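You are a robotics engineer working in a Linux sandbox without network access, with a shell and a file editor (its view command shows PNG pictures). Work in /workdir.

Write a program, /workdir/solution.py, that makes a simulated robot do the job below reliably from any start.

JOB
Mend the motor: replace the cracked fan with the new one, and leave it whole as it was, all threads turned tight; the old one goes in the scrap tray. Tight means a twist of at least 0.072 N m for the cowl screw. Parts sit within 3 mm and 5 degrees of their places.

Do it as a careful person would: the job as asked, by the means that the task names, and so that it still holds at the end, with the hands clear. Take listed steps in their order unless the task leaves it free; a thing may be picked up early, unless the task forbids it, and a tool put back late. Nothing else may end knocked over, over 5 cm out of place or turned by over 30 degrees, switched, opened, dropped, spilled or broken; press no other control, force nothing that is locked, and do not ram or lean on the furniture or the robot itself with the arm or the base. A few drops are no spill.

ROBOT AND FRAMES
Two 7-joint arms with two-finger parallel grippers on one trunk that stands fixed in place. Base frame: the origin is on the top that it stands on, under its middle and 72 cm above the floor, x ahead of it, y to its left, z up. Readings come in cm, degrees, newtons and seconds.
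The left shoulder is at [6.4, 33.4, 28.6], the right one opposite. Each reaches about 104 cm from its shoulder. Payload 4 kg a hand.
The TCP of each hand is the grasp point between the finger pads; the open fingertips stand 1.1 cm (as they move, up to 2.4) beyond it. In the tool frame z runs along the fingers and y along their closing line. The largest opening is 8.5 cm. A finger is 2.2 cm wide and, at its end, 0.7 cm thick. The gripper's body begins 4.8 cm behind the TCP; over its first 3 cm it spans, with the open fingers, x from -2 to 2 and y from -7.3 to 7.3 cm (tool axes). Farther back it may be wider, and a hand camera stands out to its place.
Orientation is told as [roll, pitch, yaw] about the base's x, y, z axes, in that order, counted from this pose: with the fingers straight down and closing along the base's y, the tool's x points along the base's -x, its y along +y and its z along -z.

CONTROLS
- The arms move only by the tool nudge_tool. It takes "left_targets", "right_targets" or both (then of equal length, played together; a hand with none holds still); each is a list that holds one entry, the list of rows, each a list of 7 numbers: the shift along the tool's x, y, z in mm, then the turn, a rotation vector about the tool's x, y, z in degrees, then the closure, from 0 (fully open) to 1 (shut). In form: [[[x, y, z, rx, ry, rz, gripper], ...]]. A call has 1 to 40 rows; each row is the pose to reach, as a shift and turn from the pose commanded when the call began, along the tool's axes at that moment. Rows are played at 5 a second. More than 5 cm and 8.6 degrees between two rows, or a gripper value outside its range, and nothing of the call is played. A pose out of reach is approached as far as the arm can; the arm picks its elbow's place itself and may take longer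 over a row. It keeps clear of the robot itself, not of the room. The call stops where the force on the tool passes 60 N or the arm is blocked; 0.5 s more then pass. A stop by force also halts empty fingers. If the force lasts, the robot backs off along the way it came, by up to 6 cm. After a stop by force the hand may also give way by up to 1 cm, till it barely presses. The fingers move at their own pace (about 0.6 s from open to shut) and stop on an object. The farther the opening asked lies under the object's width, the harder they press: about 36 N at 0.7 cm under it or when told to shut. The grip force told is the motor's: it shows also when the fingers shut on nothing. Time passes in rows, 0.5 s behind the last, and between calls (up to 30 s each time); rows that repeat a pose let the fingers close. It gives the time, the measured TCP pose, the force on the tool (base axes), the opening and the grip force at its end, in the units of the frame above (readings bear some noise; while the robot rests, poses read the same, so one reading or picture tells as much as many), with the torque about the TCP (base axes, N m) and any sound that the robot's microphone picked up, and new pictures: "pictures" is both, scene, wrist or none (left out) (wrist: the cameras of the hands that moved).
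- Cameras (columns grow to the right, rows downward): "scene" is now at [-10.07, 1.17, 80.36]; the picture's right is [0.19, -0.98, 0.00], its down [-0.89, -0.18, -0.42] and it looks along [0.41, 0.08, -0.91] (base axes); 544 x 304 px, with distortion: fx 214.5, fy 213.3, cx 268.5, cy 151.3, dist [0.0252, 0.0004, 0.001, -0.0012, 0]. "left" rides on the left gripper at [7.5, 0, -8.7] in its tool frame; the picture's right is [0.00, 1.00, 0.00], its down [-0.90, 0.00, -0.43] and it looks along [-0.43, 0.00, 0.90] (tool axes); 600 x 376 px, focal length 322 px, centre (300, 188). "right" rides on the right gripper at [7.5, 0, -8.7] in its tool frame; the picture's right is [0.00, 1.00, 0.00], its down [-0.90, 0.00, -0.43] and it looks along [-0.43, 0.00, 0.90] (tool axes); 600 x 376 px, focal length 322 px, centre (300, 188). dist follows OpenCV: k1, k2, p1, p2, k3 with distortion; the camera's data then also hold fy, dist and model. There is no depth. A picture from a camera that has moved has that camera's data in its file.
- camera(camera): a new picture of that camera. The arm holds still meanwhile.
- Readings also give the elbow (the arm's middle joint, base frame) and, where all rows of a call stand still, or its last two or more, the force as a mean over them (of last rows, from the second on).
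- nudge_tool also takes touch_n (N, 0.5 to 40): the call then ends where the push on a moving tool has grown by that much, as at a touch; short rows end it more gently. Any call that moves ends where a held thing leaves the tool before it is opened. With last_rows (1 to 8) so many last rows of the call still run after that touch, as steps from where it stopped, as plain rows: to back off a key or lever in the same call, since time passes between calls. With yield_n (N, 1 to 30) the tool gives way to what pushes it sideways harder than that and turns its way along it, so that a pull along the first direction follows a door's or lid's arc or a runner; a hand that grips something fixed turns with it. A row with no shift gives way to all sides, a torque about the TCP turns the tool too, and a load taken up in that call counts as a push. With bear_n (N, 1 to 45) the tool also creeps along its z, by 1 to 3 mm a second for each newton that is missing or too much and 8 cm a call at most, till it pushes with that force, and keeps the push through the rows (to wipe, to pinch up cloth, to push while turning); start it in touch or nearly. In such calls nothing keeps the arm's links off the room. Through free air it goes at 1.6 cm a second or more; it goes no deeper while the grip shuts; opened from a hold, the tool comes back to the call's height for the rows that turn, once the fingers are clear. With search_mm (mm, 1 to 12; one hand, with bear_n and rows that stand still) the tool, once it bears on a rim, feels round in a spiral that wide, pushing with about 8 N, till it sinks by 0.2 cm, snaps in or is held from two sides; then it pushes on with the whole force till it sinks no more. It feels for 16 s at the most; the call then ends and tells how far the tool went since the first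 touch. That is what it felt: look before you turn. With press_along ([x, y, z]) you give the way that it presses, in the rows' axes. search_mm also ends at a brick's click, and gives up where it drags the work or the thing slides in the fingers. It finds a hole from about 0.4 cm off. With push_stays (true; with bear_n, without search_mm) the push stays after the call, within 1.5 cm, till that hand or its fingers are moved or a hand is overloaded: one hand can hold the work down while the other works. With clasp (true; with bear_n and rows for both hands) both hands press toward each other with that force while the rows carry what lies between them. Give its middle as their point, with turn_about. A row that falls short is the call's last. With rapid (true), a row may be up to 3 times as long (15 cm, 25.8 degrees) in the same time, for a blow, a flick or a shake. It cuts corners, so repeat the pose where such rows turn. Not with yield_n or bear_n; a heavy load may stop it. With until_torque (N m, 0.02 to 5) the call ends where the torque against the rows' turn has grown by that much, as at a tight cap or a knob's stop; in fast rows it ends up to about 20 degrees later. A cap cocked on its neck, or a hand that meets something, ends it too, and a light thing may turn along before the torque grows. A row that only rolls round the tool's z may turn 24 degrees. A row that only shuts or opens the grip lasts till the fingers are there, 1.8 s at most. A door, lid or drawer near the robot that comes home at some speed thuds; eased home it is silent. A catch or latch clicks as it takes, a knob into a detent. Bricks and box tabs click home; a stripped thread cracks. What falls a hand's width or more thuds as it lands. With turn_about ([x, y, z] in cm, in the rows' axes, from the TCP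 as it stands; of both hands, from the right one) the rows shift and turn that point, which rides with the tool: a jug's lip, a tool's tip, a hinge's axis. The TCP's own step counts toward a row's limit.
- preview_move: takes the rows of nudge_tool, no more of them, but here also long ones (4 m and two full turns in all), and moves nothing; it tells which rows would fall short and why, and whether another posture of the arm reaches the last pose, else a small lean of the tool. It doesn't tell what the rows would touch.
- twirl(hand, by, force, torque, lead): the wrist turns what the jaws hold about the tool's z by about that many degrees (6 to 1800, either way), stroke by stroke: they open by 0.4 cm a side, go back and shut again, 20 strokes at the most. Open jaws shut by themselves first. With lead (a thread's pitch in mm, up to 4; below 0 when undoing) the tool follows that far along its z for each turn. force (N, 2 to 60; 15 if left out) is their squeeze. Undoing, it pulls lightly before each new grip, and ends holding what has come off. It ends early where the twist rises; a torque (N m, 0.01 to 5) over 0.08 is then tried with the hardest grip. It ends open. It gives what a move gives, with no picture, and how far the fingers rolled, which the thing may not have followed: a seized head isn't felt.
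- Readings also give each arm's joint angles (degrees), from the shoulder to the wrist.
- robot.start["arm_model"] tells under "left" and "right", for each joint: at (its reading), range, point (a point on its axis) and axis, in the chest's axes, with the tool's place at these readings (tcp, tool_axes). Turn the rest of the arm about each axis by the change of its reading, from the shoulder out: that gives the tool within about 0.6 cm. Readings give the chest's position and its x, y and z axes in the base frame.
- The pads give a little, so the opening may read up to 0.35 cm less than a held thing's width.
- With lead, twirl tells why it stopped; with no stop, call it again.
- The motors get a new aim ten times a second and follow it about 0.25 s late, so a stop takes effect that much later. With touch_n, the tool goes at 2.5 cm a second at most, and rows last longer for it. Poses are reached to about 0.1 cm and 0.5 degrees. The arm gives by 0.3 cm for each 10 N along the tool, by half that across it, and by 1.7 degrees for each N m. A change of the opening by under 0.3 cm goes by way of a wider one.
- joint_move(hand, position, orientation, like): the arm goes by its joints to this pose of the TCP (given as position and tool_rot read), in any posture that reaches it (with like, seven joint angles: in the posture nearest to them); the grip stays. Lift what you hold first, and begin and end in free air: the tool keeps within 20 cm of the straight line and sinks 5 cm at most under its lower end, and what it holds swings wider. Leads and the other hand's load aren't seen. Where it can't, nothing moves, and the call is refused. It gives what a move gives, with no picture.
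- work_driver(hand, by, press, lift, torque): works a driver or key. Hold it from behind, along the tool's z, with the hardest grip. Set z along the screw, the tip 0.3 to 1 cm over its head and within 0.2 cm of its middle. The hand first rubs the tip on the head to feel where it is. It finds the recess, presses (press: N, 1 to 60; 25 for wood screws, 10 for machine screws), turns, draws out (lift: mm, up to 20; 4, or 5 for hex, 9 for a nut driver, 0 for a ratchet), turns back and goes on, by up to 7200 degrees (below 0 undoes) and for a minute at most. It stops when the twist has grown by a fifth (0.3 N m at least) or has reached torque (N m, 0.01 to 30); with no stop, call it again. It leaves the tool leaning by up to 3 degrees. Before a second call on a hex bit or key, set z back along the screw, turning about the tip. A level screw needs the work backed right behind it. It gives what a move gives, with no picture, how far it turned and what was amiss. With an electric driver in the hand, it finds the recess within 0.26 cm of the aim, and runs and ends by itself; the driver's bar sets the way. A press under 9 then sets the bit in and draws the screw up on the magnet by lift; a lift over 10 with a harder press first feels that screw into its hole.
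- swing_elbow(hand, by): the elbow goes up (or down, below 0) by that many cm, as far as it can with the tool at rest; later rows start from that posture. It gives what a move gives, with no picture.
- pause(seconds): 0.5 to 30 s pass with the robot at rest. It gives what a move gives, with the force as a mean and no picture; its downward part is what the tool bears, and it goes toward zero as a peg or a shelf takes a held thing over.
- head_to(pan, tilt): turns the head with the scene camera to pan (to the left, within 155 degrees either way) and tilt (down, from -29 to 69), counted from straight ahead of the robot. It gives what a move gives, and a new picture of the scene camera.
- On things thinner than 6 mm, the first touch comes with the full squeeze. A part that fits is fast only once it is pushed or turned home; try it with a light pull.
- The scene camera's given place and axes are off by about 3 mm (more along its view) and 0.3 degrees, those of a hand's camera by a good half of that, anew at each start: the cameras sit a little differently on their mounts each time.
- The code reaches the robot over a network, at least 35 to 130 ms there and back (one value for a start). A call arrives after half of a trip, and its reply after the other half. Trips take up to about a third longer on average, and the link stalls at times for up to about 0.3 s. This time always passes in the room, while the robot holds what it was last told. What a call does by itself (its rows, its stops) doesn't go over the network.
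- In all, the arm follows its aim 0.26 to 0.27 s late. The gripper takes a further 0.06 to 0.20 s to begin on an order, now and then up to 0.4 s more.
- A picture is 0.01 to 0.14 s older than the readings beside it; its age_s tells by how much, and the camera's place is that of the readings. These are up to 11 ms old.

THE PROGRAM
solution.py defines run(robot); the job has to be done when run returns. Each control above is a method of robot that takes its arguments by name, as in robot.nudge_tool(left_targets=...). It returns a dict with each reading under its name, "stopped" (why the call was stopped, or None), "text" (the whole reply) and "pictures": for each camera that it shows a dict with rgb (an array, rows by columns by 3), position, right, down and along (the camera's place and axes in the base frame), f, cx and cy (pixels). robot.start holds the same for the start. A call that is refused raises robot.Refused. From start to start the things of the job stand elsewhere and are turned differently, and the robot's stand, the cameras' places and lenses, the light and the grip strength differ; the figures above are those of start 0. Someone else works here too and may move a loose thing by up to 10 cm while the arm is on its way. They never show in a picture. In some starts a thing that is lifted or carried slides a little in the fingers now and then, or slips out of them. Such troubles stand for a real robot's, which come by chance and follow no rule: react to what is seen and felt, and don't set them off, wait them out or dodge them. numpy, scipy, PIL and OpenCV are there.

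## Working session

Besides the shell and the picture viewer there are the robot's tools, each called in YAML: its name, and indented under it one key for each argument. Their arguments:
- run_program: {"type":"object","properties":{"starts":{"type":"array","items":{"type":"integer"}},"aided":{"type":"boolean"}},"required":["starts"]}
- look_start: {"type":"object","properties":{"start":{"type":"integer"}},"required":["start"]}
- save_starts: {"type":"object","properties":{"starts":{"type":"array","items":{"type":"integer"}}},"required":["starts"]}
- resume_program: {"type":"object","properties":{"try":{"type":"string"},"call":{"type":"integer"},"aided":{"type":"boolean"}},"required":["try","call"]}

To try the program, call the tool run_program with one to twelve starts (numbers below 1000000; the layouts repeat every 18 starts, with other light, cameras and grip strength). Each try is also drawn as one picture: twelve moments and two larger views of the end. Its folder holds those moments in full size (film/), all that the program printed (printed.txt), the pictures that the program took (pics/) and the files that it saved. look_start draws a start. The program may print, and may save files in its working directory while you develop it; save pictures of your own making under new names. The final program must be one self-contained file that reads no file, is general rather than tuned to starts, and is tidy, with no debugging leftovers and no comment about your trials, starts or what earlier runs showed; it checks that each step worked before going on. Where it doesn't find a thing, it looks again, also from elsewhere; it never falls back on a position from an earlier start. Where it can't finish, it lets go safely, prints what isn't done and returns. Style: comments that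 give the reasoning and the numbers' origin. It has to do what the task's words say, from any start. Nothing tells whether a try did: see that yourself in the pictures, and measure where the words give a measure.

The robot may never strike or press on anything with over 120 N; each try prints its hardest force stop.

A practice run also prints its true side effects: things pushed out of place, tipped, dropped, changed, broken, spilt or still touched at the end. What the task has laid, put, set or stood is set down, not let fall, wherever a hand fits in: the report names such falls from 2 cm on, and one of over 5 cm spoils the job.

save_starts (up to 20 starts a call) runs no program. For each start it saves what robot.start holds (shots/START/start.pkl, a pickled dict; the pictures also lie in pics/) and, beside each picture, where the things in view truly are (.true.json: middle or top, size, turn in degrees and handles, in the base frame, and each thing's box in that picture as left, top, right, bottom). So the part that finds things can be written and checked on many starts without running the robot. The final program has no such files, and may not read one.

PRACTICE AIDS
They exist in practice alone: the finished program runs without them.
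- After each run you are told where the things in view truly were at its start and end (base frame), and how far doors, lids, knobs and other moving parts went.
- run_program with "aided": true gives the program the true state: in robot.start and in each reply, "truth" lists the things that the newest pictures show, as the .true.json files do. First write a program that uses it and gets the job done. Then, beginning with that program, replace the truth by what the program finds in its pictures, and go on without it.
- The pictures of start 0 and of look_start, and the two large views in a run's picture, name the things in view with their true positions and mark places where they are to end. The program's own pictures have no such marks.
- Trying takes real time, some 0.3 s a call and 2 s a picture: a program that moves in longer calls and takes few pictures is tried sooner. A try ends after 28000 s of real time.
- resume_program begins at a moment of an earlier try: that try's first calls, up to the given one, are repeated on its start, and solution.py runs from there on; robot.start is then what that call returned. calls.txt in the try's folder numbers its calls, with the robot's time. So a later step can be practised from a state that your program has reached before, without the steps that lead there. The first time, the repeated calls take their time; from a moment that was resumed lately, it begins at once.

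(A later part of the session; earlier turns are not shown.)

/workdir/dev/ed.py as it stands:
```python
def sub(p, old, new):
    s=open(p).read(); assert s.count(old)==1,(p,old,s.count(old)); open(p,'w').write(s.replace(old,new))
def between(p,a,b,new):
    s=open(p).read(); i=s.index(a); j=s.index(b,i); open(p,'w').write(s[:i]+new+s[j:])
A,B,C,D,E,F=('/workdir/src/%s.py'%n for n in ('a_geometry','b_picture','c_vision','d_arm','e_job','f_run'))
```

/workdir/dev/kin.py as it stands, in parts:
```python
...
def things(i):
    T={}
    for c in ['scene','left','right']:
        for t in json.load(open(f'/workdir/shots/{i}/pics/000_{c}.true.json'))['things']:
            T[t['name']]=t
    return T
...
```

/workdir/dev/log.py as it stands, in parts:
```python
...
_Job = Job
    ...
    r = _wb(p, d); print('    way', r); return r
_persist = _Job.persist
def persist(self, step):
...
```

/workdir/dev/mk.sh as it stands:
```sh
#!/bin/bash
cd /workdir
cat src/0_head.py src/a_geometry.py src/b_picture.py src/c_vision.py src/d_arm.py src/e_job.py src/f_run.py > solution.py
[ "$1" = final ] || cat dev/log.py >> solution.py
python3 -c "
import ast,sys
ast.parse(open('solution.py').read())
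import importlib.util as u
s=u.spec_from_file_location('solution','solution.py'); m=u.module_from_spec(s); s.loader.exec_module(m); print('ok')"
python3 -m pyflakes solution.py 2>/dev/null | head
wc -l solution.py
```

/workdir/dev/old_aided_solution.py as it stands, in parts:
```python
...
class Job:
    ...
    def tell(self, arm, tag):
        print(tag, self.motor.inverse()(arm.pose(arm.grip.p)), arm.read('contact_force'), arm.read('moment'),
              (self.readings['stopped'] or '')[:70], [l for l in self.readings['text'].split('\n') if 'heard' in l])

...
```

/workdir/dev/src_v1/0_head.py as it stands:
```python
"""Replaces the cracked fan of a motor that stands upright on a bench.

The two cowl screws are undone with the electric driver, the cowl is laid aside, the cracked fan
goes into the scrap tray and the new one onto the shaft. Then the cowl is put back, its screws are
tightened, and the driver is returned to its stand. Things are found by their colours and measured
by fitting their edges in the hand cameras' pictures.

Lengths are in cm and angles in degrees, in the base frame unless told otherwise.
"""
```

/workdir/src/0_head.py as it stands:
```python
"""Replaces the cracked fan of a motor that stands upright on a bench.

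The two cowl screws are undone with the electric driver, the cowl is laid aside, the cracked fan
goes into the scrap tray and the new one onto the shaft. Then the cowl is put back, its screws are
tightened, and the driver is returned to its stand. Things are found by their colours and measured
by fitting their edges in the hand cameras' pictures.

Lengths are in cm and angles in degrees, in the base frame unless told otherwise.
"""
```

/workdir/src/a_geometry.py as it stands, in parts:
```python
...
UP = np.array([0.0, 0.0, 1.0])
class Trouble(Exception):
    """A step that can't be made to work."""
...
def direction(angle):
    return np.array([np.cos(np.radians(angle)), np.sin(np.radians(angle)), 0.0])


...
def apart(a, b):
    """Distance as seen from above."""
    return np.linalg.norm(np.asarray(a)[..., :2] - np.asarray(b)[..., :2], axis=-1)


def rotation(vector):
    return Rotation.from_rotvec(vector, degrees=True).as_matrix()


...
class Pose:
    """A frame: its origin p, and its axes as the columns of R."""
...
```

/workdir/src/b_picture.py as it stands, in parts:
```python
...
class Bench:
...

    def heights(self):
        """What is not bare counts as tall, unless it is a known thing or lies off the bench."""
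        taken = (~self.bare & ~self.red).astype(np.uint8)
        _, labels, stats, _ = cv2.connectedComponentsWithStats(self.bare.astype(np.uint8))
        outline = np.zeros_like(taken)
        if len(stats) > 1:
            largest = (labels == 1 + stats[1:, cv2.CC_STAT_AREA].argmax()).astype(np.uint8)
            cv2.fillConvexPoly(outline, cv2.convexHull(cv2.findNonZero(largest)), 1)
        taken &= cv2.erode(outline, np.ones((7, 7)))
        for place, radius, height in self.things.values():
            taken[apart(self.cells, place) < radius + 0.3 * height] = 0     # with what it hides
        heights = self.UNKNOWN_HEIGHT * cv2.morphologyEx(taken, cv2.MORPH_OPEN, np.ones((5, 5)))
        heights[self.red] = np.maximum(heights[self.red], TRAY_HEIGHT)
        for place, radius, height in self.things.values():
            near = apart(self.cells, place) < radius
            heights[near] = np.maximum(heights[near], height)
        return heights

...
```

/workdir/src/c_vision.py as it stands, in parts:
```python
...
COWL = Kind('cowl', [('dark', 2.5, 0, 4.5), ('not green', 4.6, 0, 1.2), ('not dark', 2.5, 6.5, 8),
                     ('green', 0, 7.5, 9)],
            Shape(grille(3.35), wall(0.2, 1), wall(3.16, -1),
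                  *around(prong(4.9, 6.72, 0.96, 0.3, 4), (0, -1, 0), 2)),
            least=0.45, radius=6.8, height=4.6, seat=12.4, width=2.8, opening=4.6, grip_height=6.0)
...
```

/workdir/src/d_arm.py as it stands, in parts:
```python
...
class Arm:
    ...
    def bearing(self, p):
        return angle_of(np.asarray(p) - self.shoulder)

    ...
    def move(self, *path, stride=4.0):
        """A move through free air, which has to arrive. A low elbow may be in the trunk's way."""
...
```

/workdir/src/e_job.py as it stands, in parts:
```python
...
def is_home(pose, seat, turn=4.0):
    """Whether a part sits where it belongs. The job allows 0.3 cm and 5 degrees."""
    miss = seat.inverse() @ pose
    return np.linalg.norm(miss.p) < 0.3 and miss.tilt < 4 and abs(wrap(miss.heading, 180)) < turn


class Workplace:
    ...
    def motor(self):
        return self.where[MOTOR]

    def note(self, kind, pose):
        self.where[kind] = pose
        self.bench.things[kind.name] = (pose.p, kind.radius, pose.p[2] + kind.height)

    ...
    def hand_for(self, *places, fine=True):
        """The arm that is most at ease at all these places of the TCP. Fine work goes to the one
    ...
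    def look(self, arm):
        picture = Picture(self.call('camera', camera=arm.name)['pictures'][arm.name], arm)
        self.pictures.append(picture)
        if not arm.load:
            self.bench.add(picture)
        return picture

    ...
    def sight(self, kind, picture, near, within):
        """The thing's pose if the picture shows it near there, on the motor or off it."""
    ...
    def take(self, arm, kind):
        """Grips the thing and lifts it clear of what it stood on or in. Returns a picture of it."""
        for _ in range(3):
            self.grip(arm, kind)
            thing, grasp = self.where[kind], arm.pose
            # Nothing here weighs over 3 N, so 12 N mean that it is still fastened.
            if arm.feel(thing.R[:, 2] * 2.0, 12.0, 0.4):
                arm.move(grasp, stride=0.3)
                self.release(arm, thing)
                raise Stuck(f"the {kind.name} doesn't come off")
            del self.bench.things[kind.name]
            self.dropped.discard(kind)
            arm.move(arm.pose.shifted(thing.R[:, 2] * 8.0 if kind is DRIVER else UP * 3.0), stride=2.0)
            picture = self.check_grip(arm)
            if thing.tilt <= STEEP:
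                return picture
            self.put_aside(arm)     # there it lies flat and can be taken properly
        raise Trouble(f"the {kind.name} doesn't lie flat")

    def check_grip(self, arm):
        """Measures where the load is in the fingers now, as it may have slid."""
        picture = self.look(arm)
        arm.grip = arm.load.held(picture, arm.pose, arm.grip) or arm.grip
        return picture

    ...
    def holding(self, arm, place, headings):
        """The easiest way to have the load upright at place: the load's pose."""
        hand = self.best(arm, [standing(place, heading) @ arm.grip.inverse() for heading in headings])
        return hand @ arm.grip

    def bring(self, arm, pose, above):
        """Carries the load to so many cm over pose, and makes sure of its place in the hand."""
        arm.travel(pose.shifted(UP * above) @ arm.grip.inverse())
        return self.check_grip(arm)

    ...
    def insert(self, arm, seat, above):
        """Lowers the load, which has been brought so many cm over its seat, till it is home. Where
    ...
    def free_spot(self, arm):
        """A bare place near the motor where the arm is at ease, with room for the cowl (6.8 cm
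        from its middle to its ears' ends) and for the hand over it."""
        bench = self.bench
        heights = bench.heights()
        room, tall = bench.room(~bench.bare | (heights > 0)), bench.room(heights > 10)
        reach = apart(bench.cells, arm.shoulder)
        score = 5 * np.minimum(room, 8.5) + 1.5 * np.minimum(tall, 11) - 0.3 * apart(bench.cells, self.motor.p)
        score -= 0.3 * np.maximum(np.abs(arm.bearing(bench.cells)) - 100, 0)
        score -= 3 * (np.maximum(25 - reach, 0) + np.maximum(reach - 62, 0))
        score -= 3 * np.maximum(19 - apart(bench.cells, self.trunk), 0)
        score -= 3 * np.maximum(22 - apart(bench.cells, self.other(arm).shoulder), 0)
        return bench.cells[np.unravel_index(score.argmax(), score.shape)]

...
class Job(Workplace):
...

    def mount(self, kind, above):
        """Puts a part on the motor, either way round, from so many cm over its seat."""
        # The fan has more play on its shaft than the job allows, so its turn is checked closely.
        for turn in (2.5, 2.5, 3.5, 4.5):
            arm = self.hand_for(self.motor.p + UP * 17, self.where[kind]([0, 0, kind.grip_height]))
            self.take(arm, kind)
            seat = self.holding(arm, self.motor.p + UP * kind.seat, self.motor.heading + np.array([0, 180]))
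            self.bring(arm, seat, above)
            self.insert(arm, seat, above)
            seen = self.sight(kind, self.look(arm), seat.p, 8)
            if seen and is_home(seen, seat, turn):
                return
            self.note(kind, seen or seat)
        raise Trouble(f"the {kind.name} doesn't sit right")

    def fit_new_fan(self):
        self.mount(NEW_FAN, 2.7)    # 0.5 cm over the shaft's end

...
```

View /workdir/v/b.png

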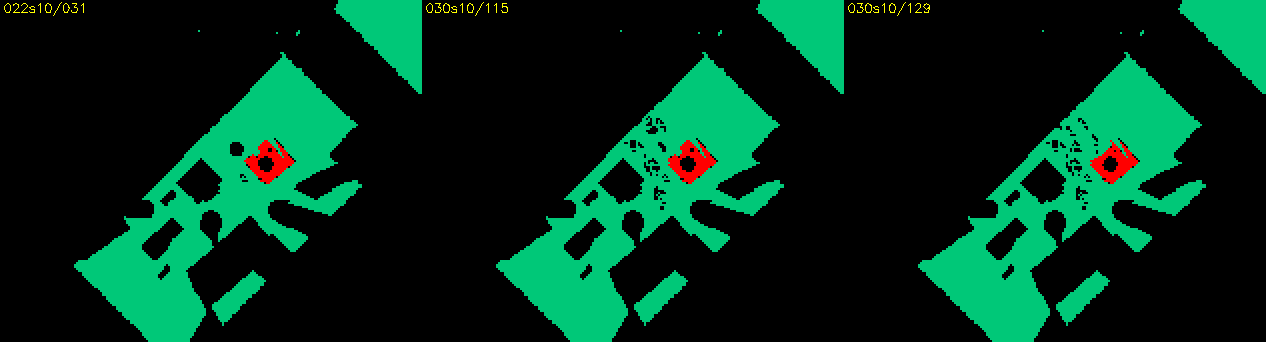

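View /workdir/v/a.png

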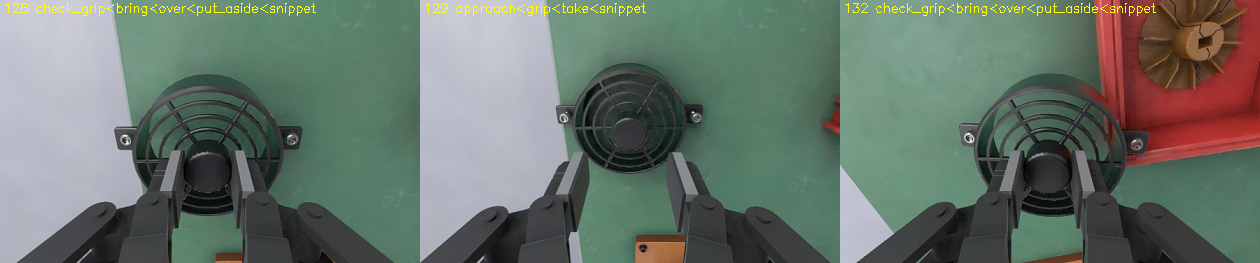

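```bash
cd /workdir; cat > dev/p.py <<'E'
from ed import *
sub(E,'''            del self.bench.things[kind.name]
            self.dropped.discard(kind)
''','''            self.bench.forget(kind.name)
            self.dropped.discard(kind)
''')
sub(B,'''    def heights(self):''','''    def forget(self, name):
        """A thing has been taken. If it stood on the bench itself, that is bare there now."""
        place, radius, _ = self.things.pop(name)
        if place[2] < 0.2:
            self.bare |= (apart(self.cells, place) < radius + 0.5) & ~self.red

    def heights(self):''')
sub(E,'''        score -= 0.3 * np.maximum(np.abs(arm.bearing(bench.cells)) - 100, 0)
''','''        score -= 20 * np.maximum(7.3 - room, 0)
        score -= 0.3 * np.maximum(np.abs(arm.bearing(bench.cells)) - 100, 0)
''')
between(E,'''    def mount(self, kind, above):''','''    def fit_new_fan''','''    def right_screws(self, arm, picture):
        """While the cowl stands on the bench, its screws stand on their tips, and one may topple
        and jam in its ear. Rocking the lifted cowl lets it slide back in."""
        for _ in range(3):
            if screws_stand(picture, arm.pose @ arm.grip, hanging_free=True):
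                return
            level = arm.pose
            arm.move(*[level @ Pose(R=rotation(12 * direction(a))) for a in range(0, 360, 90)], level)
            picture = self.check_grip(arm)

    def mount(self, kind, above):
        """Puts a part on the motor, either way round, from so many cm over its seat."""
        # The fan has more play on its shaft than the job allows, so its turn is checked closely.
        for attempt, turn in enumerate((2.5, 2.5, 3.5, 4.5)):
            arm = self.hand_for(self.motor.p + UP * 17, self.where[kind]([0, 0, kind.grip_height]))
            picture = self.take(arm, kind)
            if kind is COWL:
                self.right_screws(arm, picture)
            seat = self.holding(arm, self.motor.p + UP * kind.seat, self.motor.heading + np.array([0, 180]))
            self.bring(arm, seat, above)
            self.insert(arm, seat, above)
            picture = self.look(arm)
            seen = self.sight(kind, picture, seat.p, 8)
            # If the screws look wrong time and again, tightening them will tell.
            if seen and is_home(seen, seat, turn):
                if kind is not COWL or attempt >= 2 or screws_stand(picture, seen, hanging_free=False):
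                    return
            self.note(kind, seen or seat)
        raise Trouble(f"the {kind.name} doesn't sit right")

''')
sub('/workdir/dev/log.py','''_persist = _Job.persist''','''_ss = screws_stand
def screws_stand(*a, **k):
    r = _ss(*a, **k); print('    screws stand', r or None); return r
_persist = _Job.persist''')
E
python3 dev/p.py; dev/mk.sh
```

```text
ok
1521 solution.py
```

run_program:
  starts: [42,43,44,45,46,47,48,49,50,51,52,53]

```text
start 42: the program ran to its end; ended at 462 s after 261 calls; force stops 3, the hardest at 71 N; side effects: none; picture: runs/031_start42/film.png
truly, at the start (base frame, cm): new fan middle [38.8, 56.8, 1.1], turned -25.0 degrees; fan cowl middle [26.2, 44.5, 14.7], turned -135.0 degrees; cracked fan middle [26.2, 44.5, 14.0], turned -135.0 degrees; scrap tray top [56.7, 45.2, 0.4], turned 148.0 degrees; leaflet middle [38.8, 14.1, 13.3], turned -128.0 degrees; electric cross screwdriver middle [12.1, 20.4, 15.9], turned -135.0 degrees; scrap tray middle [56.7, 45.2, 2.0], turned -122.0 degrees
truly, at the end (base frame, cm): new fan middle [26.2, 44.6, 14.0], turned 45.0 degrees; fan cowl middle [26.2, 44.6, 14.7], turned -135.0 degrees; cracked fan middle [55.8, 45.3, 1.5], turned -149.0 degrees; scrap tray top [56.7, 45.2, 0.4], turned 148.0 degrees; leaflet middle [38.8, 14.1, 13.3], turned -128.0 degrees; electric cross screwdriver middle [21.9, 38.1, 27.0], turned 116.0 degrees; way bar (green end pushed in: it drives in; red: o middle [22.4, 39.1, 22.0], slid to 0.5 (shut -0.5, open 0.5); electric cross screwdriver shaft middle [22.0, 39.8, 16.7], turned to 4924.5 degrees (shut 0.0, open 360.0)
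truly, parts that move: electric cross screwdriver shaft turns from 0 (shut) to 360 (open) degrees: -0 at the start, -0 to 8891.2 on the way, 4924.5 at the end; way bar (green end pushed in: it drives in; red: o slides from -5 (shut) to 5 (open) mm: -5 at the start, -5 to 5 on the way, 5 at the end
Trying again, as the left arm did not arrive (stopped in row 1 (left hand): the force on the tool passed its limit at 71 N (the readings are from after the stop); the commanded pose is now the measure
Stopped: the left arm did not arrive (stopped in row 5 (right hand): the arm was blocked (hand on the other arm); the commanded pose is now the measured one). Not done: tighten the cowl screws and put

start 43: the program ran to its end; ended at 383 s after 194 calls; force stops 0; side effects: none; picture: runs/031_start43/film.png
truly, at the start (base frame, cm): new fan middle [25.0, -5.3, 1.1], turned 29.0 degrees; fan cowl middle [37.5, 12.0, 14.7], turned 45.0 degrees; cowl screw middle [33.4, 7.9, 12.5], turned 45.0 degrees; cowl screw middle [41.6, 16.1, 12.5], turned 45.0 degrees; cracked fan middle [37.5, 12.0, 14.0], turned 45.0 degrees; scrap tray top [17.9, 21.3, 0.4], turned -71.0 degrees; electric cross screwdriver middle [51.5, 36.1, 15.9], turned 45.0 degrees; way bar (green end pushed in: it drives in; red: o middle [51.2, 36.5, 10.8], slid to -0.5 (shut -0.5, open 0.5); scrap tray middle [17.9, 21.3, 2.0], turned 19.0 degrees
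truly, at the end (base frame, cm): new fan middle [37.5, 12.0, 14.0], turned 45.0 degrees; fan cowl middle [37.4, 12.0, 14.7], turned 45.0 degrees; cowl screw middle [33.4, 7.9, 12.5], turned 70.0 degrees; cowl screw middle [41.6, 16.1, 12.5], turned -71.0 degrees; cracked fan middle [18.3, 21.0, 1.5], turned 57.0 degrees; scrap tray top [17.9, 21.3, 0.4], turned -71.0 degrees; electric cross screwdriver middle [51.4, 36.2, 15.9], turned 45.0 degrees; scrap tray middle [17.9, 21.3, 2.0], turned 19.0 degrees; electric cross screwdriver shaft middle [51.6, 36.1, 5.5], turned to 4081.4 degrees (shut 0.0, open 360.0)
truly, parts that move: way bar (green end pushed in: it drives in; red: o slides from -5 (shut) to 5 (open) mm: -5 at the start, -5 to 5 on the way, -5 at the end; electric cross screwdriver shaft turns from 0 (shut) to 360 (open) degrees: -0 at the start, -0 to 8757 on the way, 4081.4 at the end
The motor is mended, and the cracked fan is in the scrap tray.

start 44: the program ran to its end; ended at 381 s after 194 calls; force stops 0; side effects: none; picture: runs/031_start44/film.png
truly, at the start (base frame, cm): new fan middle [34.0, -2.7, 1.1], turned -106.0 degrees; fan cowl middle [44.5, 19.1, 14.7], turned 45.0 degrees; cowl screw middle [40.4, 15.0, 12.5], turned 45.0 degrees; cowl screw middle [48.6, 23.2, 12.5], turned 45.0 degrees; cracked fan middle [44.5, 19.1, 14.0], turned 45.0 degrees; scrap tray top [21.0, 23.5, 0.4], turned -60.0 degrees; electric cross screwdriver middle [58.6, 43.2, 15.9], turned 45.0 degrees; way bar (green end pushed in: it drives in; red: o middle [58.3, 43.6, 10.8], slid to -0.5 (shut -0.5, open 0.5); scrap tray middle [21.0, 23.5, 2.0], turned 30.0 degrees; leaflet middle [22.0, 57.3, 13.3], turned 46.0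 degrees
truly, at the end (base frame, cm): new fan middle [44.6, 19.1, 14.0], turned -135.0 degrees; fan cowl middle [44.5, 19.1, 14.7], turned 45.0 degrees; cowl screw middle [40.4, 15.0, 12.5], turned -17.0 degrees; cowl screw middle [48.6, 23.2, 12.5], turned -3.0 degrees; cracked fan middle [21.7, 23.4, 1.5], turned 75.0 degrees; scrap tray top [21.0, 23.5, 0.4], turned -60.0 degrees; electric cross screwdriver middle [58.6, 43.3, 15.9], turned 45.0 degrees; scrap tray middle [21.0, 23.5, 2.0], turned 30.0 degrees
truly, parts that move: way bar (green end pushed in: it drives in; red: o slides from -5 (shut) to 5 (open) mm: -5 at the start, -5 to 5 on the way, -5 at the end; electric cross screwdriver shaft turns from 0 (shut) to 360 (open) degrees: -0 at the start, -0 to 8373 on the way, 3640.3 at the end
The motor is mended, and the cracked fan is in the scrap tray.

start 45: the program ran to its end; ended at 429 s after 215 calls; force stops 0; side effects: none; picture: runs/031_start45/film.png
truly, at the start (base frame, cm): new fan middle [33.2, 59.3, 1.1], turned 84.0 degrees; fan cowl middle [26.2, 44.5, 14.7], turned -135.0 degrees; cowl screw middle [30.3, 48.6, 12.5], turned -135.0 degrees; cracked fan middle [26.2, 44.5, 14.0], turned -135.0 degrees; scrap tray top [52.7, 35.4, 0.4], turned 134.0 degrees; leaflet middle [34.4, 3.1, 13.3], turned -149.0 degrees; electric cross screwdriver middle [12.1, 20.4, 15.9], turned -135.0 degrees
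truly, at the end (base frame, cm): new fan middle [26.2, 44.5, 14.0], turned 45.0 degrees; fan cowl middle [26.2, 44.6, 14.7], turned -135.0 degrees; cowl screw middle [30.3, 48.6, 12.5], turned -148.0 degrees; cracked fan middle [52.8, 35.4, 1.5], turned -165.0 degrees; scrap tray top [52.7, 35.4, 0.4], turned 134.0 degrees; leaflet middle [34.4, 3.1, 13.3], turned -149.0 degrees; electric cross screwdriver middle [11.8, 20.4, 15.9], turned -136.0 degrees; scrap tray middle [52.7, 35.4, 2.0], turned -136.0 degrees
truly, parts that move: electric cross screwdriver shaft turns from 0 (shut) to 360 (open) degrees: -0 at the start, -0 to 8856.4 on the way, 4084.5 at the end; way bar (green end pushed in: it drives in; red: o slides from -5 (shut) to 5 (open) mm: -5 at the start, -5 to 5 on the way, -5 at the end
The motor is mended, and the cracked fan is in the scrap tray.

start 46: the program ran to its end; ended at 463 s after 204 calls; force stops 0; side effects: none; picture: runs/031_start46/film.png
truly, at the start (base frame, cm): new fan middle [35.7, -12.7, 1.1], turned 56.0 degrees; fan cowl middle [19.8, 5.7, 14.7], turned 135.0 degrees; cracked fan middle [19.8, 5.7, 14.0], turned 135.0 degrees; scrap tray top [28.6, -27.7, 0.4], turned 41.0 degrees; scrap tray middle [28.6, -27.7, 2.0], turned 131.0 degrees
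truly, at the end (base frame, cm): new fan middle [35.7, -12.7, 1.1], turned 56.0 degrees; fan cowl middle [19.0, -13.9, 2.3], turned -165.0 degrees; cracked fan middle [-18.8, 47.5, 1.1], turned -7.0 degrees; scrap tray top [28.6, -27.7, 0.4], turned 41.0 degrees; electric cross screwdriver middle [-4.4, 19.7, 15.9], turned 135.0 degrees; way bar (green end pushed in: it drives in; red: o middle [-4.7, 19.4, 10.8], slid to -0.5 (shut -0.5, open 0.5); leaflet middle [-18.1, -10.0, 13.3], turned 131.0 degrees; yellow cowls bin middle [31.1, -70.7, 4.5], turned 137.0 degrees
truly, parts that move: way bar (green end pushed in: it drives in; red: o slides from -5 (shut) to 5 (open) mm: -5 at the start, -5 to -5 on the way, -5 at the end; electric cross screwdriver shaft turns from 0 (shut) to 360 (open) degrees: -0 at the start, -0 to 8464.3 on the way, 8464.3 at the end
Trying again, as the left arm did not arrive (out of reach).
Stopped: the left arm did not arrive (out of reach). Not done: put the cracked fan in the scrap tray; fit the new fan; put the cowl back; tighten the cowl screws and put the driver back

start 47: the program ran to its end; ended at 412 s after 210 calls; force stops 0; side effects: none; picture: runs/031_start47/film.png
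truly, at the start (base frame, cm): new fan middle [28.8, -1.8, 1.1], turned -170.0 degrees; fan cowl middle [16.3, 9.2, 14.7], turned 135.0 degrees; cracked fan middle [16.3, 9.2, 14.0], turned 135.0 degrees; scrap tray top [18.8, -20.3, 0.4], turned 64.0 degrees; scrap tray middle [18.8, -20.3, 2.0], turned 154.0 degrees
truly, at the end (base frame, cm): new fan middle [16.3, 9.3, 14.0], turned 134.0 degrees; fan cowl middle [16.3, 9.1, 14.7], turned 135.0 degrees; cowl screw middle [20.4, 5.1, 12.5], turned -178.0 degrees; cracked fan middle [18.8, -19.8, 1.5], turned 120.0 degrees; scrap tray top [18.8, -20.3, 0.4], turned 64.0 degrees; electric cross screwdriver middle [-7.8, 23.7, 15.9], turned 135.0 degrees; scrap tray middle [18.8, -20.3, 2.0], turned 154.0 degrees; leaflet middle [-17.0, -7.3, 13.3], turned 139.0 degrees; yellow cowls bin middle [27.6, -67.2, 4.5], turned 137.0 degrees
truly, parts that move: electric cross screwdriver shaft turns from 0 (shut) to 360 (open) degrees: -0 at the start, -0 to 8877.2 on the way, 4122.9 at the end; way bar (green end pushed in: it drives in; red: o slides from -5 (shut) to 5 (open) mm: -5 at the start, -5 to 5 on the way, -5 at the end
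The motor is mended, and the cracked fan is in the scrap tray.

start 48: the program ran to its end; ended at 448 s after 217 calls; force stops 0; side effects: none; picture: runs/031_start48/film.png
truly, at the start (base frame, cm): new fan middle [24.0, -4.7, 1.1], turned 85.0 degrees; fan cowl middle [16.3, 9.2, 14.7], turned 135.0 degrees; cracked fan middle [16.3, 9.2, 14.0], turned 135.0 degrees; scrap tray top [33.1, -20.5, 0.4], turned 22.0 degrees; scrap tray middle [33.1, -20.5, 2.0], turned 112.0 degrees
truly, at the end (base frame, cm): new fan middle [16.3, 9.2, 14.0], turned 135.0 degrees; fan cowl middle [16.3, 9.1, 14.7], turned 135.0 degrees; cowl screw middle [20.4, 5.1, 12.5], turned 145.0 degrees; cowl screw middle [12.2, 13.3, 12.5], turned 94.0 degrees; cracked fan middle [33.1, -20.4, 1.5], turned 136.0 degrees; scrap tray top [33.1, -20.5, 0.4], turned 22.0 degrees; electric cross screwdriver middle [-7.6, 23.3, 15.9], turned 136.0 degrees; yellow cowls bin middle [27.6, -67.2, 4.5], turned 137.0 degrees; scrap tray middle [33.1, -20.5, 2.0], turned 112.0 degrees
truly, parts that move: way bar (green end pushed in: it drives in; red: o slides from -5 (shut) to 5 (open) mm: -5 at the start, -5 to 5 on the way, -5 at the end; electric cross screwdriver shaft turns from 0 (shut) to 360 (open) degrees: -0 at the start, -0 to 8875.9 on the way, 4108.9 at the end
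The motor is mended, and the cracked fan is in the scrap tray.

start 49: the program ran to its end; ended at 555 s after 305 calls; force stops 0; side effects: none; picture: runs/031_start49/film.png
truly, at the start (base frame, cm): new fan middle [40.3, -8.1, 1.1], turned -81.0 degrees; fan cowl middle [23.3, 2.1, 14.7], turned 135.0 degrees; cowl screw middle [27.4, -2.0, 12.5], turned 135.0 degrees; cracked fan middle [23.3, 2.1, 14.0], turned 135.0 degrees; scrap tray top [21.3, -21.1, 0.4], turned 79.0 degrees; scrap tray middle [21.3, -21.1, 2.0], turned 169.0 degrees
truly, at the end (base frame, cm): new fan middle [23.3, 2.1, 14.0], turned -45.0 degrees; fan cowl middle [23.3, 2.1, 14.7], turned 135.0 degrees; cowl screw middle [27.4, -2.0, 12.5], turned -120.0 degrees; cracked fan middle [21.3, -20.9, 1.5], turned 121.0 degrees; scrap tray top [21.3, -21.1, 0.4], turned 79.0 degrees; electric cross screwdriver middle [-0.8, 16.5, 15.9], turned 135.0 degrees; scrap tray middle [21.3, -21.1, 2.0], turned 169.0 degrees
truly, parts that move: electric cross screwdriver shaft turns from 0 (shut) to 360 (open) degrees: -0 at the start, -0 to 8780.2 on the way, 4806.8 at the end; way bar (green end pushed in: it drives in; red: o slides from -5 (shut) to 5 (open) mm: -5 at the start, -5 to 5 on the way, -5 at the end
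Trying again, as the cowl doesn't come off.
The motor is mended, and the cracked fan is in the scrap tray.

start 50: the program ran to its end; ended at 429 s after 205 calls; force stops 0; side effects: none; picture: runs/031_start50/film.png
truly, at the start (base frame, cm): new fan middle [45.3, 63.2, 1.1], turned 22.0 degrees; fan cowl middle [26.2, 44.5, 14.7], turned -135.0 degrees; cracked fan middle [26.2, 44.5, 14.0], turned -135.0 degrees; scrap tray top [59.8, 38.1, 0.4], turned 130.0 degrees; leaflet middle [36.2, 15.2, 13.3], turned -127.0 degrees; electric cross screwdriver middle [12.1, 20.4, 15.9], turned -135.0 degrees; scrap tray middle [59.8, 38.1, 2.0], turned -140.0 degrees
truly, at the end (base frame, cm): new fan middle [26.2, 44.6, 14.0], turned 45.0 degrees; fan cowl middle [26.1, 44.6, 14.7], turned -135.0 degrees; cowl screw middle [30.3, 48.6, 12.5], turned 105.0 degrees; cracked fan middle [58.9, 38.2, 1.5], turned -150.0 degrees; leaflet middle [36.2, 15.2, 13.3], turned -127.0 degrees; electric cross screwdriver middle [12.1, 20.7, 15.9], turned -134.0 degrees; way bar (green end pushed in: it drives in; red: o middle [12.4, 20.3, 10.9], slid to -0.5 (shut -0.5, open 0.5); scrap tray middle [59.8, 38.1, 2.0], turned -140.0 degrees
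truly, parts that move: way bar (green end pushed in: it drives in; red: o slides from -5 (shut) to 5 (open) mm: -5 at the start, -5 to 5 on the way, -5 at the end; electric cross screwdriver shaft turns from 0 (shut) to 360 (open) degrees: -0 at the start, -0 to 8820.3 on the way, 4112.1 at the end
The motor is mended, and the cracked fan is in the scrap tray.

start 51: the program ran to its end; ended at 391 s after 215 calls; force stops 0; side effects: none; picture: runs/031_start51/film.png
truly, at the start (base frame, cm): new fan middle [34.1, 58.6, 1.1], turned 75.0 degrees; fan cowl middle [26.2, 44.5, 14.7], turned -135.0 degrees; cracked fan middle [26.2, 44.5, 14.0], turned -135.0 degrees; scrap tray top [57.7, 56.5, 0.4], turned 106.0 degrees; leaflet middle [39.8, 12.7, 13.3], turned -140.0 degrees; electric cross screwdriver middle [12.1, 20.4, 15.9], turned -135.0 degrees; scrap tray middle [57.7, 56.5, 2.0], turned -164.0 degrees
truly, at the end (base frame, cm): new fan middle [26.1, 44.5, 14.0], turned 45.0 degrees; fan cowl middle [26.1, 44.6, 14.7], turned -135.0 degrees; cowl screw middle [30.3, 48.6, 12.5], turned -176.0 degrees; cracked fan middle [57.5, 56.4, 1.5], turned -135.0 degrees; scrap tray top [57.7, 56.5, 0.4], turned 106.0 degrees; leaflet middle [39.8, 12.7, 13.3], turned -140.0 degrees; electric cross screwdriver middle [11.7, 20.5, 15.9], turned -134.0 degrees; way bar (green end pushed in: it drives in; red: o middle [12.2, 20.2, 10.9], slid to -0.5 (shut -0.5, open 0.5); scrap tray middle [57.7, 56.5, 2.0], turned -164.0 degrees
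truly, parts that move: electric cross screwdriver shaft turns from 0 (shut) to 360 (open) degrees: -0 at the start, -0 to 8940.8 on the way, 4053.7 at the end; way bar (green end pushed in: it drives in; red: o slides from -5 (shut) to 5 (open) mm: -5 at the start, -5 to 5 on the way, -5 at the end
The motor is mended, and the cracked fan is in the scrap tray.

start 52: the program ran to its end; ended at 406 s after 196 calls; force stops 0; side effects: none; picture: runs/031_start52/film.png
truly, at the start (base frame, cm): new fan middle [40.1, 55.5, 1.1], turned 122.0 degrees; fan cowl middle [26.2, 44.5, 14.7], turned -135.0 degrees; cowl screw middle [30.3, 48.6, 12.5], turned -135.0 degrees; cracked fan middle [26.2, 44.5, 14.0], turned -135.0 degrees; scrap tray top [58.6, 41.9, 0.4], turned 111.0 degrees; leaflet middle [41.5, 11.5, 13.3], turned -130.0 degrees; electric cross screwdriver middle [12.1, 20.4, 15.9], turned -135.0 degrees; scrap tray middle [58.6, 41.9, 2.0], turned -159.0 degrees
truly, at the end (base frame, cm): new fan middle [26.1, 44.5, 14.0], turned 46.0 degrees; fan cowl middle [26.1, 44.5, 14.7], turned -135.0 degrees; cowl screw middle [30.3, 48.6, 12.5], turned 49.0 degrees; cracked fan middle [57.8, 42.0, 1.5], turned -150.0 degrees; scrap tray top [58.6, 41.9, 0.4], turned 111.0 degrees; leaflet middle [41.5, 11.5, 13.3], turned -130.0 degrees; electric cross screwdriver middle [12.0, 20.2, 15.9], turned -135.0 degrees; way bar (green end pushed in: it drives in; red: o middle [12.4, 20.0, 10.8], slid to -0.5 (shut -0.5, open 0.5); scrap tray middle [58.6, 41.9, 2.0], turned -159.0 degrees
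truly, parts that move: way bar (green end pushed in: it drives in; red: o slides from -5 (shut) to 5 (open) mm: -5 at the start, -5 to 5 on the way, -5 at the end; electric cross screwdriver shaft turns from 0 (shut) to 360 (open) degrees: -0 at the start, -0 to 8592.3 on the way, 3734.2 at the end
The motor is mended, and the cracked fan is in the scrap tray.

start 53: the program ran to its end; ended at 403 s after 207 calls; force stops 0; side effects: none; picture: runs/031_start53/film.png
truly, at the start (base frame, cm): new fan middle [33.4, 59.2, 1.1], turned -62.0 degrees; fan cowl middle [26.2, 44.5, 14.7], turned -135.0 degrees; cowl screw middle [30.3, 48.6, 12.5], turned -135.0 degrees; cracked fan middle [26.2, 44.5, 14.0], turned -135.0 degrees; scrap tray top [59.4, 42.6, 0.4], turned 142.0 degrees; leaflet middle [41.2, 9.3, 13.3], turned -148.0 degrees; electric cross screwdriver middle [12.1, 20.4, 15.9], turned -135.0 degrees
truly, at the end (base frame, cm): new fan middle [26.2, 44.6, 14.0], turned -135.0 degrees; fan cowl middle [26.1, 44.6, 14.7], turned -135.0 degrees; cowl screw middle [30.3, 48.6, 12.5], turned 62.0 degrees; cracked fan middle [58.5, 42.9, 1.5], turned -149.0 degrees; scrap tray top [59.4, 42.6, 0.4], turned 142.0 degrees; leaflet middle [41.2, 9.3, 13.3], turned -148.0 degrees; electric cross screwdriver middle [12.0, 20.2, 15.9], turned -134.0 degrees; way bar (green end pushed in: it drives in; red: o middle [12.4, 20.0, 10.8], slid to -0.5 (shut -0.5, open 0.5); scrap tray middle [59.4, 42.6, 2.0], turned -128.0 degrees
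truly, parts that move: way bar (green end pushed in: it drives in; red: o slides from -5 (shut) to 5 (open) mm: -5 at the start, -5 to 5 on the way, -5 at the end; electric cross screwdriver shaft turns from 0 (shut) to 360 (open) degrees: -0 at the start, -0 to 8730.5 on the way, 3976.2 at the end
The motor is mended, and the cracked fan is in the scrap tray.
```

```bash
cd /workdir; python3 dev/odd.py 031 | cut -c1-900; grep -h "tray check" runs/031_*/log.txt | tr '\n' ' '; echo; sed -n '/== tighten/,$p' runs/031_start42/log.txt | cut -c1-220 | head -70
```

```text
start42 | 31l nudge_tool ['heard: thud'] | 32l screws stand None | 34l screws stand None | 35l screws stand None | 36l screws stand None | 39l screws stand None | 41l screws stand None | 42l screws stand None | 43l screws stand None | 52l stop: stopped in row 1 (left hand): the force on the tool passed its limit at 71 N (the readings [22.05 40.45 31.61] [ 1.5  1.  -5.5] | 52l Trying again, as the left arm did not arrive (stopped in row 1 (left h | 52l stop: stopped in row 5 (left hand): the force on the tool passed its limit at 60 N (the readings [21.73 40.4  31.72] [-0.1  0.2 -3.3] | 52l stop: stopped in row 3 (left hand): the force on the tool passed its limit at 60 N (the readings [21.56 40.35 31.77] [-0.4  0.4 -3.5] | 53l find driver near [12.  20.4]: None | 54l find driver near [12.  20.4]: None | 63l stop: stopped in row 5 (right hand): the arm was blocked (hand on the other arm); 
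start43 | 3s str | 13l bear 6.0 x5 tip [ 6.03  0.06 13.37] | 23r held cracked fan: None
start44 | 3s str | 23r held cracked fan: None (1.8s) | 27l held new fan [-0.0, -0.04, -0.42] [0.09, -0.09, 1.1]
start45 | 3s str | 15l bear 3.0 x5 tip [-27.09  -6.98   1.58] | 39l str | 40l bear 6.0 x5 tip [-5.87  0.05 13.64] | 44l bear 3.0 x5 tip [-26.99  -6.92   1.71]
start46 | 3s str | 15l bear 3.0 x5 tip [27.08  7.    0.68] | 16l str | 24l find scrap tray near [-18.1  22.2]: None (3.0s) | 25l find scrap tray near [ 2.9 14.7]: None (4.0s) | 27l find scrap tray near [ 3.9 45.7]: None (2.9s) | 29l find scrap tray near [-13.1  54.7]: None (3.2s) | 30l nudge_tool ["left hand out of reach, approached as far as the arm can: row 13 (row 13: the arm would meet the robot's body; short by 0.7 cm and 3.0 degrees)"] | 30l Trying again, as the left arm did not arrive (out of reach). | 31l held cracked fan: None | 32l held cracked fan: None (1.6s) | 33l held cracked fan: None (1.6s) | 33l str | 34l on_motor cracked fan: None (5.2s) | 34l find cracked fan near [19.7  5.6]: None (1.8s) | 34l str | 35l on_motor cracked fan: None (4.4s) | 35l find cracked fan near [19.7  5.6]: None | 36l find cracked fan near [20.2 -0.9]: None | 38l find cracked fan near [18.7 13.6]: 
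start47 | 3s str | 15l bear 3.0 x5 tip [27.1   7.01  1.55] | 38l bear 6.0 x5 tip [-5.68 -0.03 13.56] | 42l bear 3.0 x5 tip [27.02  6.98  1.59]
start48 | 7l str | 15l bear 3.0 x5 tip [27.12  7.06  1.61] | 16l str | 27l held new fan [0.07, 0.0, -0.4] [0.01, -0.39, -1.2] | 27l stop: stopped in row 5 (left hand): it sank and bears again, or is held from two sides; the comm [16.21  9.26 17.05] [-1.  -0.9  0.7] | 27l bear 6.0 x5 tip [-0.01 -0.05 12.96] | 37l bear 6.0 x5 tip [ 5.89 -0.   13.68] | 38l bear 6.0 x5 tip [-5.7   0.   13.65] | 42l bear 3.0 x5 tip [26.99  6.93  0.81]
start49 | 3s str | 30l screws stand None | 33l screws stand None | 33l str | 35l screws stand None | 36l screws stand None | 37l screws stand None | 40l screws stand None | 41l Trying again, as the cowl doesn't come off. | 45l screws stand None | 47l screws stand None | 48l screws stand None | 49l screws stand None | 52l screws stand None | 54l screws stand None | 55l screws stand None | 56l screws stand None | 66l bear 6.0 x5 tip [-5.64  0.02 13.67]
start50 | 3s str | 19l held cowl [-0.02, -0.03, -0.31] [0.76, 0.8, -0.2] | 37l str | 42l bear 3.0 x5 tip [-27.06  -6.96   0.84]
start51 | 3s str | 30l screws stand None
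start52 | 3s str | 37l str | 42l bear 3.0 x5 tip [-27.06  -7.     1.59]
start53 | 3s str | 37l str | 42l stop: stopped in row 5 (left hand): it sank and bears again, or is held from two sides; the comm [11.99 20.35 19.37] [ 0.  -0.4 -4. ] | 42l bear 3.0 x5 tip [-26.99  -6.94   0.77]
    tray check 0.76     tray check 0.48     tray check 0.84     tray check 0.18     tray check 1.00     tray check 0.00     tray check 1.00     tray check 1.00     tray check 1.00     tray check 0.65     tray check 1.00     tray check 0.61     tray check 0.75 
== tighten_screws
 47 337s l approach<grip<take<take_driver<tighten_screws [12.5 20.5 27.6] q [ 15 -26 -25 128 -11  76 -80]
    find driver near [12.1 20.5]: [12.03 20.44  0.72] h45.2 l[-0.35 -0.02] (3.1s)
    shut 4.28
 48 354s l check_grip<take<take_driver<tighten_screws [11.9 20.6 29.5] q [ 16 -28 -24 125 -11  81 -80]
    held driver: [-0.01 -0.04  0.02] h-0.4 l[0.18 0.03]
    stand [-27.01  -7.04   0.8 ] h0.3 l[0. 0.]
    way (np.False_, np.int64(-1))
 49 362s l check_grip<bring<set_way<tighten_screws [33.9 52.1 21.7] q [ 19  18  69 115 -20  60 103]
    held driver: [ 0.05  0.04 -0.01] h-0.0 l[ 0.03 -0.05]
    !! nudge_tool ['heard: click']
 50 371s l check_grip<set_way<tighten_screws [33.9 52.3 20.9] q [ 17  18  67 116 -20  59 104]
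    held driver: [0.04 0.03 0.01] h-0.0 l[ 0.11 -0.03]
    way (np.True_, np.int64(1))
 51 376s l check_grip<bring<onto_screw<tighten<tighten_screws [30.2 48.5 36. ] q [ 29  -9  54 102   8  84 -21]
    held driver: [-0.07 -0.08 -0.04] h-0.0 l[-0.16  0.01]
    bear 6.0 x5 tip [ 5.76 -0.05 13.56]
    stop: stopped in row 29 (left hand): the torque grew by the amount asked; the commanded pose is  [30.32 48.61 31.71] [ 0.5 -0.9 -1.6]
    bear 12.0 x40 tip [ 5.72 -0.04 13.03]
    stop: stopped in row 4 (left hand): the torque grew by the amount asked; the commanded pose is n [30.38 48.64 31.74] [-0.1 -1.  -1.3]
    bear 12.0 x20 tip [ 5.75 -0.06 13.06]
 52 393s l check_grip<bring<onto_screw<tighten<tighten_screws [22.3 40.6 36. ] q [ 32 -26  31 112  13  91 -19]
    held driver: [-0.14  0.05  0.04] h0.2 l[0.1  0.34]
    bear 6.0 x5 tip [-5.8  -0.01 13.25]
    stop: stopped in row 13 (left hand): the torque grew by the amount asked; the commanded pose is  [22.08 40.35 30.57] [-0.1 -0.7 -3.1]
    bear 12.0 x40 tip [-5.96  0.04 11.93]
    stop: stopped in row 7 (left hand): the torque grew by the amount asked; the commanded pose is n [22.09 40.38 30.57] [-1.3 -0.2 -3.1]
    bear 12.0 x20 tip [-5.96  0.07 11.93]
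    stop: stopped in row 1 (left hand): the force on the tool passed its limit at 71 N (the readings [22.05 40.45 31.61] [ 1.5  1.  -5.5]
Trying again, as the left arm did not arrive (stopped in row 1 (left hand): the force on the tool passed its limit at 71 N (the readings are from after the stop); the commanded pose is now the measured one).
    stop: stopped in row 5 (left hand): the force on the tool passed its limit at 60 N (the readings [21.73 40.4  31.72] [-0.1  0.2 -3.3]
    stop: stopped in row 3 (left hand): the force on the tool passed its limit at 60 N (the readings [21.56 40.35 31.77] [-0.4  0.4 -3.5]
    stop: stopped in row 3 (left hand): the force on the tool changed by as much as was asked; the c [21.55 40.35 31.77] [ 0.3 -0.5 -3. ]
 53 417s l approach<grip<take<take_driver<tighten_screws [11.9 20.4 27.7] q [ 20 -26 -23 128 -11  76 -83]
    find driver near [12.  20.4]: None
 54 422s l look_down<locate<approach<grip<take<take_driver<tighten_scre [12.  20.6 41.8] q [ 60 -24  -2 104  -1 100   2]
    find driver near [12.  20.4]: None
 55 423s l look_down<from_above<outlooks<guesses<locate<approach<grip<t [12.  20.4 40.1] q [ 60 -24  -2 107  -1  98   2]
 56 427s l look_down<from_above<outlooks<guesses<locate<approach<grip<t [12.  20.4 39.9] q [ 32 -26 -14 107  -6  98 -61]
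 57 433s l look_down<from_above<outlooks<guesses<locate<approach<grip<t [12.  20.5 40. ] q [ 89 -26  11 107   5  98  66]
 58 435s s look_round<outlooks<guesses<locate<approach<grip<take<take_d
 59 438s s look_round<outlooks<guesses<locate<approach<grip<take<take_d
 60 440s s look_round<outlooks<guesses<locate<approach<grip<take<take_d
 61 449s l look_down<from_above<outlooks<guesses<locate<approach<grip<t [20.1 14.9 40. ] q [ 61 -12   7 100   1  92  -2]
 62 454s l look_down<from_above<outlooks<guesses<locate<approach<grip<t [-0.2 15.1 40.1] q [ 94 -17  -9 103  -3  94  51]
 63 458s l look_down<from_above<outlooks<guesses<locate<approach<grip<t [19.2 -5.2 39.9] q [77 12  6 76  0 91  1]
    stop: stopped in row 5 (right hand): the arm was blocked (hand on the other arm); the commanded  [23.23  2.5  40.29] [ 0.9 14.1  2.6]
tures in self.outlooks(arms, last):
                    ~~~~~~~~~~~~~^^^^^^^^^^^^
  File "solution.py", line 954, in outlooks
    yield from_above(place)
          ~~~~~~~~~~^^^^^^^
  File "solution.py", line 947, in from_above
    return [self.look_down(arm, place, 40.0, twist) for arm in able[:1]]
            ~~~~~~~~~~~~~~^^^^^^^^^^^^^^^^^^^^^^^^^
  File "solution.py", line 935, in look_down
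    arm.travel(pose)
    ~~~~~~~~~~^^^^^^
  File "solution.py", line 798, in travel
    self.move(*path, goal, stride=3.0 if self.load else 4.5)
    ~~~~~~~~~^^^^^^^^^^^^^^^^^^^^^^^^^^^^^^^^^^^^^^^^^^^^^^^
  File "solution.py", line 687, in move
    raise Trouble(f'the {self.name} arm did not arrive ({stopped or "out of reach"})')
<run_path>.Trouble: the left arm did not arrive (stopped in row 5 (right hand): the arm was blocked (hand on the other arm); the commanded pose is now the measured one)

.0, 91.0, -0.6]
left_elbow: [7.6, 30.03, 70.54]
right_position: [32.72, -10.72, 42.17]
right_tool_rot: [-0.4, 8.5, -145.4]
right_contact_force: [6.3, -8.9, 6.8]
```

```bash
cd /workdir; sed -n '/== remove/,$p' runs/031_start46/log.txt | cut -c1-200 | head -90
```

```text
== remove_cowl
    free spot [ 19. -15.   0.]
    straightened right [11.  5. -6. 84.  1. 91. -0.]
 17 194s l look_down<remove_cowl [ 19.1 -14.9  25.9] q [70 28 -6 79  3 73 -2]
 18 197s l approach<grip<take<remove_cowl [19.9  5.6 23.6] q [ 48   6 -17 115   2  59  70]
    on_motor cowl: [ 0.01 -0.02 12.32] h-0.1 l[0.9  0.16]
    shut 2.78
 19 207s l check_grip<take<remove_cowl [19.8  5.4 23.6] q [ 47   6 -18 115   2  59  69]
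    held cowl: [-0.02 -0.12 -0.11] h-0.0 l[-1.02  0.29]
    free spot [ 19. -14.   0.]
 20 211s l check_grip<bring<over<put_aside<remove_cowl [ 19.1 -13.6   8.7] q [70 38 -7 97  6 44 -4]
    held cowl: [0.03 0.03 0.02] h-0.1 l[-0.06  0.03]
    stop: stopped in row 9 (left hand): the force on the tool changed by as much as was asked; the c [ 18.94 -13.86   6.15] [-0.3 -0.8 -0.4]
== scrap_old_fan
 21 226s l approach<grip<take<scrap_old_fan [19.8  5.3 21.5] q [ 57   7  -7 118   1  55  -1]
    on_motor cracked fan: [-0.03 -0.03 12.94] h-0.3 l[-0.06 -0.49]
    shut 2.39
 22 237s l check_grip<take<scrap_old_fan [19.7  5.5 21.6] q [ 57   7  -8 118   1  55  -1]
    held cracked fan: [ 0.03 -0.04 -0.08] h-0.0 l[-0.84  1.  ] (1.7s)
 23 246s l check_grip<bring<over<scrap_old_fan [-18.2  21.8   9.6] q [120  24 -43 134  30  32 -33]
    held cracked fan: [0.01 0.03 0.08] h0.2 l[ 0.21 -0.55]
    tray check 0.00
 24 249s l look_down<locate<scrap_old_fan [-14.4  23.9  28. ] q [ 98 -14 -44 119 -10  71  18]
    find scrap tray near [-18.1  22.2]: None (3.0s)
 25 257s l look_down<locate<scrap_old_fan [-0.2 17.3 28.1] q [ 58 -23 -32 125 -12  75 -45]
    find scrap tray near [ 2.9 14.7]: None (4.0s)
 26 267s l look_down<from_above<outlooks<guesses<locate<scrap_old_fan [-14.7  23.7  40. ] q [ 98 -16 -38  99 -10  94  19]
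    elbow up [175. -43. -22. 131. -16.  91.  69.]
    !! swing_elbow ['left hand out of reach, approached as far as the arm can: row 1']
 27 275s l look_down<locate<scrap_old_fan [ 4.9 42.  28. ] q [175 -43 -22 131 -16  91  69]
    find scrap tray near [ 3.9 45.7]: None (2.9s)
    elbow up [109. -10. -44.  95.  -7.  92. -77.]
    !! swing_elbow ['left hand out of reach, approached as far as the arm can: row 1']
 28 290s l look_down<from_above<outlooks<guesses<locate<scrap_old_fan [-19.1  26.3  40.1] q [109 -10 -44  95  -7  92 -77]
 29 297s l look_down<locate<scrap_old_fan [-10.3  51.7  27.8] q [152 -13 -62 116 -12  70  20]
    find scrap tray near [-13.1  54.7]: None (3.2s)
 30 305s l look_down<from_above<outlooks<guesses<locate<scrap_old_fan [-16.1  18.9  40.3] q [140  -7  -7  95  -1  92  90]
    !! nudge_tool ["left hand out of reach, approached as far as the arm can: row 13 (row 13: the arm would meet the robot's body; short by 0.7 cm and 3.0 degrees)"]
Trying again, as the left arm did not arrive (out of reach).
    free spot [37. -1.  0.]
 31 320s l check_grip<bring<over<put_aside<let_go [36.9 -1.   5.9] q [ 69  42  34 103 -33  45  30]
    held cracked fan: None
    stop: stopped in row 4 (left hand): the force on the tool changed by as much as was asked; the c [37.08 -1.    5.45] [ 0.3 -0.5 -0.2]
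    free spot [ 48. -13.   0.]
 32 333s l check_grip<bring<over<put_aside<let_go [ 48.  -13.    6.4] q [ 63  59  36  64 -34  67  21]
    held cracked fan: None (1.6s)
    stop: stopped in row 5 (left hand): the force on the tool changed by as much as was asked; the c [ 48.06 -12.94   5.31] [ 0.6  0.2 -0.1]
    free spot [-18.  47.  -0.]
    elbow up [-24. -67.  89. 137.  73.  74. -78.]
 33 360s l check_grip<bring<over<put_aside<let_go [-18.4  47.1   6.5] q [-24 -67  89 137  73  74 -78]
    held cracked fan: None (1.6s)
    stop: stopped in row 5 (left hand): the force on the tool changed by as much as was asked; the c [-18.09  46.94   5.27] [0.2 0.5 0.5]
    stop: stopped in row 9 (left hand): the force on the tool changed by as much as was asked; the c [-18.18  46.93   5.08] [-0.4  0.2  0.5]
    straightened left [-144.   -5.    6.   94.    1.   91.   -0.]
    elbow up [-100.   -8. -156.  118.   -4.   55.    9.]
    !! swing_elbow ['left hand out of reach, approached as far as the arm can: row 1']
 34 397s l approach<grip<take<scrap_old_fan [19.9  5.5 21.1] q [-100   -8 -156  118   -4   55    9]
    on_motor cracked fan: None (5.2s)
    find cracked fan near [19.7  5.6]: None (1.8s)
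    straightened left [  1.   1. -62.  89.   1.  90.   0.]
 35 415s l look_down<locate<approach<grip<take<scrap_old_fan [19.6  5.3 22. ] q [ 14  14 -59 116  14  58 -16]
    on_motor cracked fan: None (4.4s)
    find cracked fan near [19.7  5.6]: None
 36 422s l look_down<locate<approach<grip<take<scrap_old_fan [20.2 -0.8 22.4] q [ 25  23 -57 106  21  63 -22]
    find cracked fan near [20.2 -0.9]: None
 37 426s l look_down<from_above<outlooks<guesses<locate<approach<grip<t [19.8  6.1 40.2] q [  2  -1 -59  90  -1  90   3]
 38 428s l look_down<locate<approach<grip<take<scrap_old_fan [18.6 13.6 22.2] q [ -4  -5 -54 126  -6  57  10]
    find cracked fan near [18.7 13.6]: None
 39 433s l look_down<from_above<outlooks<guesses<locate<approach<grip<t [19.9  5.5 39.7] q [-38  -7 -89  89  -7  91 -68]
    straightened left [ 42.  -0. -21.  90.  -0.  91.   1.]
 40 442s l look_down<locate<approach<grip<take<scrap_old_fan [26.8  4.  22. ] q [ 40  13 -18 109   5  58  -5]
    find cracked fan near [26.7  4.1]: None
 41 447s l look_down<from_above<outlooks<guesses<locate<approach<grip<t [19.7  5.6 40.3] q [ 36   0 -27  89   0  91  81]
 42 450s l look_down<locate<approach<grip<take<scrap_old_fan [12.1  7.1 23.1] q [ 40   1 -36 121   0  58   0]
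    find cracked fan near [12.2  7.1]: None
 43 454s s look_round<outlooks<guesses<locate<approach<grip<take<scrap_
 44 456s s look_round<outlooks<guesses<locate<approach<grip<take<scrap_
 45 458s s look_round<outlooks<guesses<locate<approach<grip<take<scrap_
    !! nudge_tool ["left hand out of reach, approached as far as the arm can: row 10 (row 10: the arm would meet the robot's body; short by 2.8 cm and 4.0 degrees)"]
e "solution.py", line 1073, in take
    self.grip(arm, kind)
    ~~~~~~~~~^^^^^^^^^^^
  File "solution.py", line 1057, in grip
    grasp = self.approach(arm, kind)
  File "solution.py", line 1046, in approach
    self.locate(kind, arm)
    ~~~~~~~~~~~^^^^^^^^^^^
  File "solution.py", line 977, in locate
    pose = self.sight(kind, self.look_down(hand, place, height, twist), place, 14)
                            ~~~~~~~~~~~~~~^^^^^^^^^^^^^^^^^^^^^^^^^^^^
```

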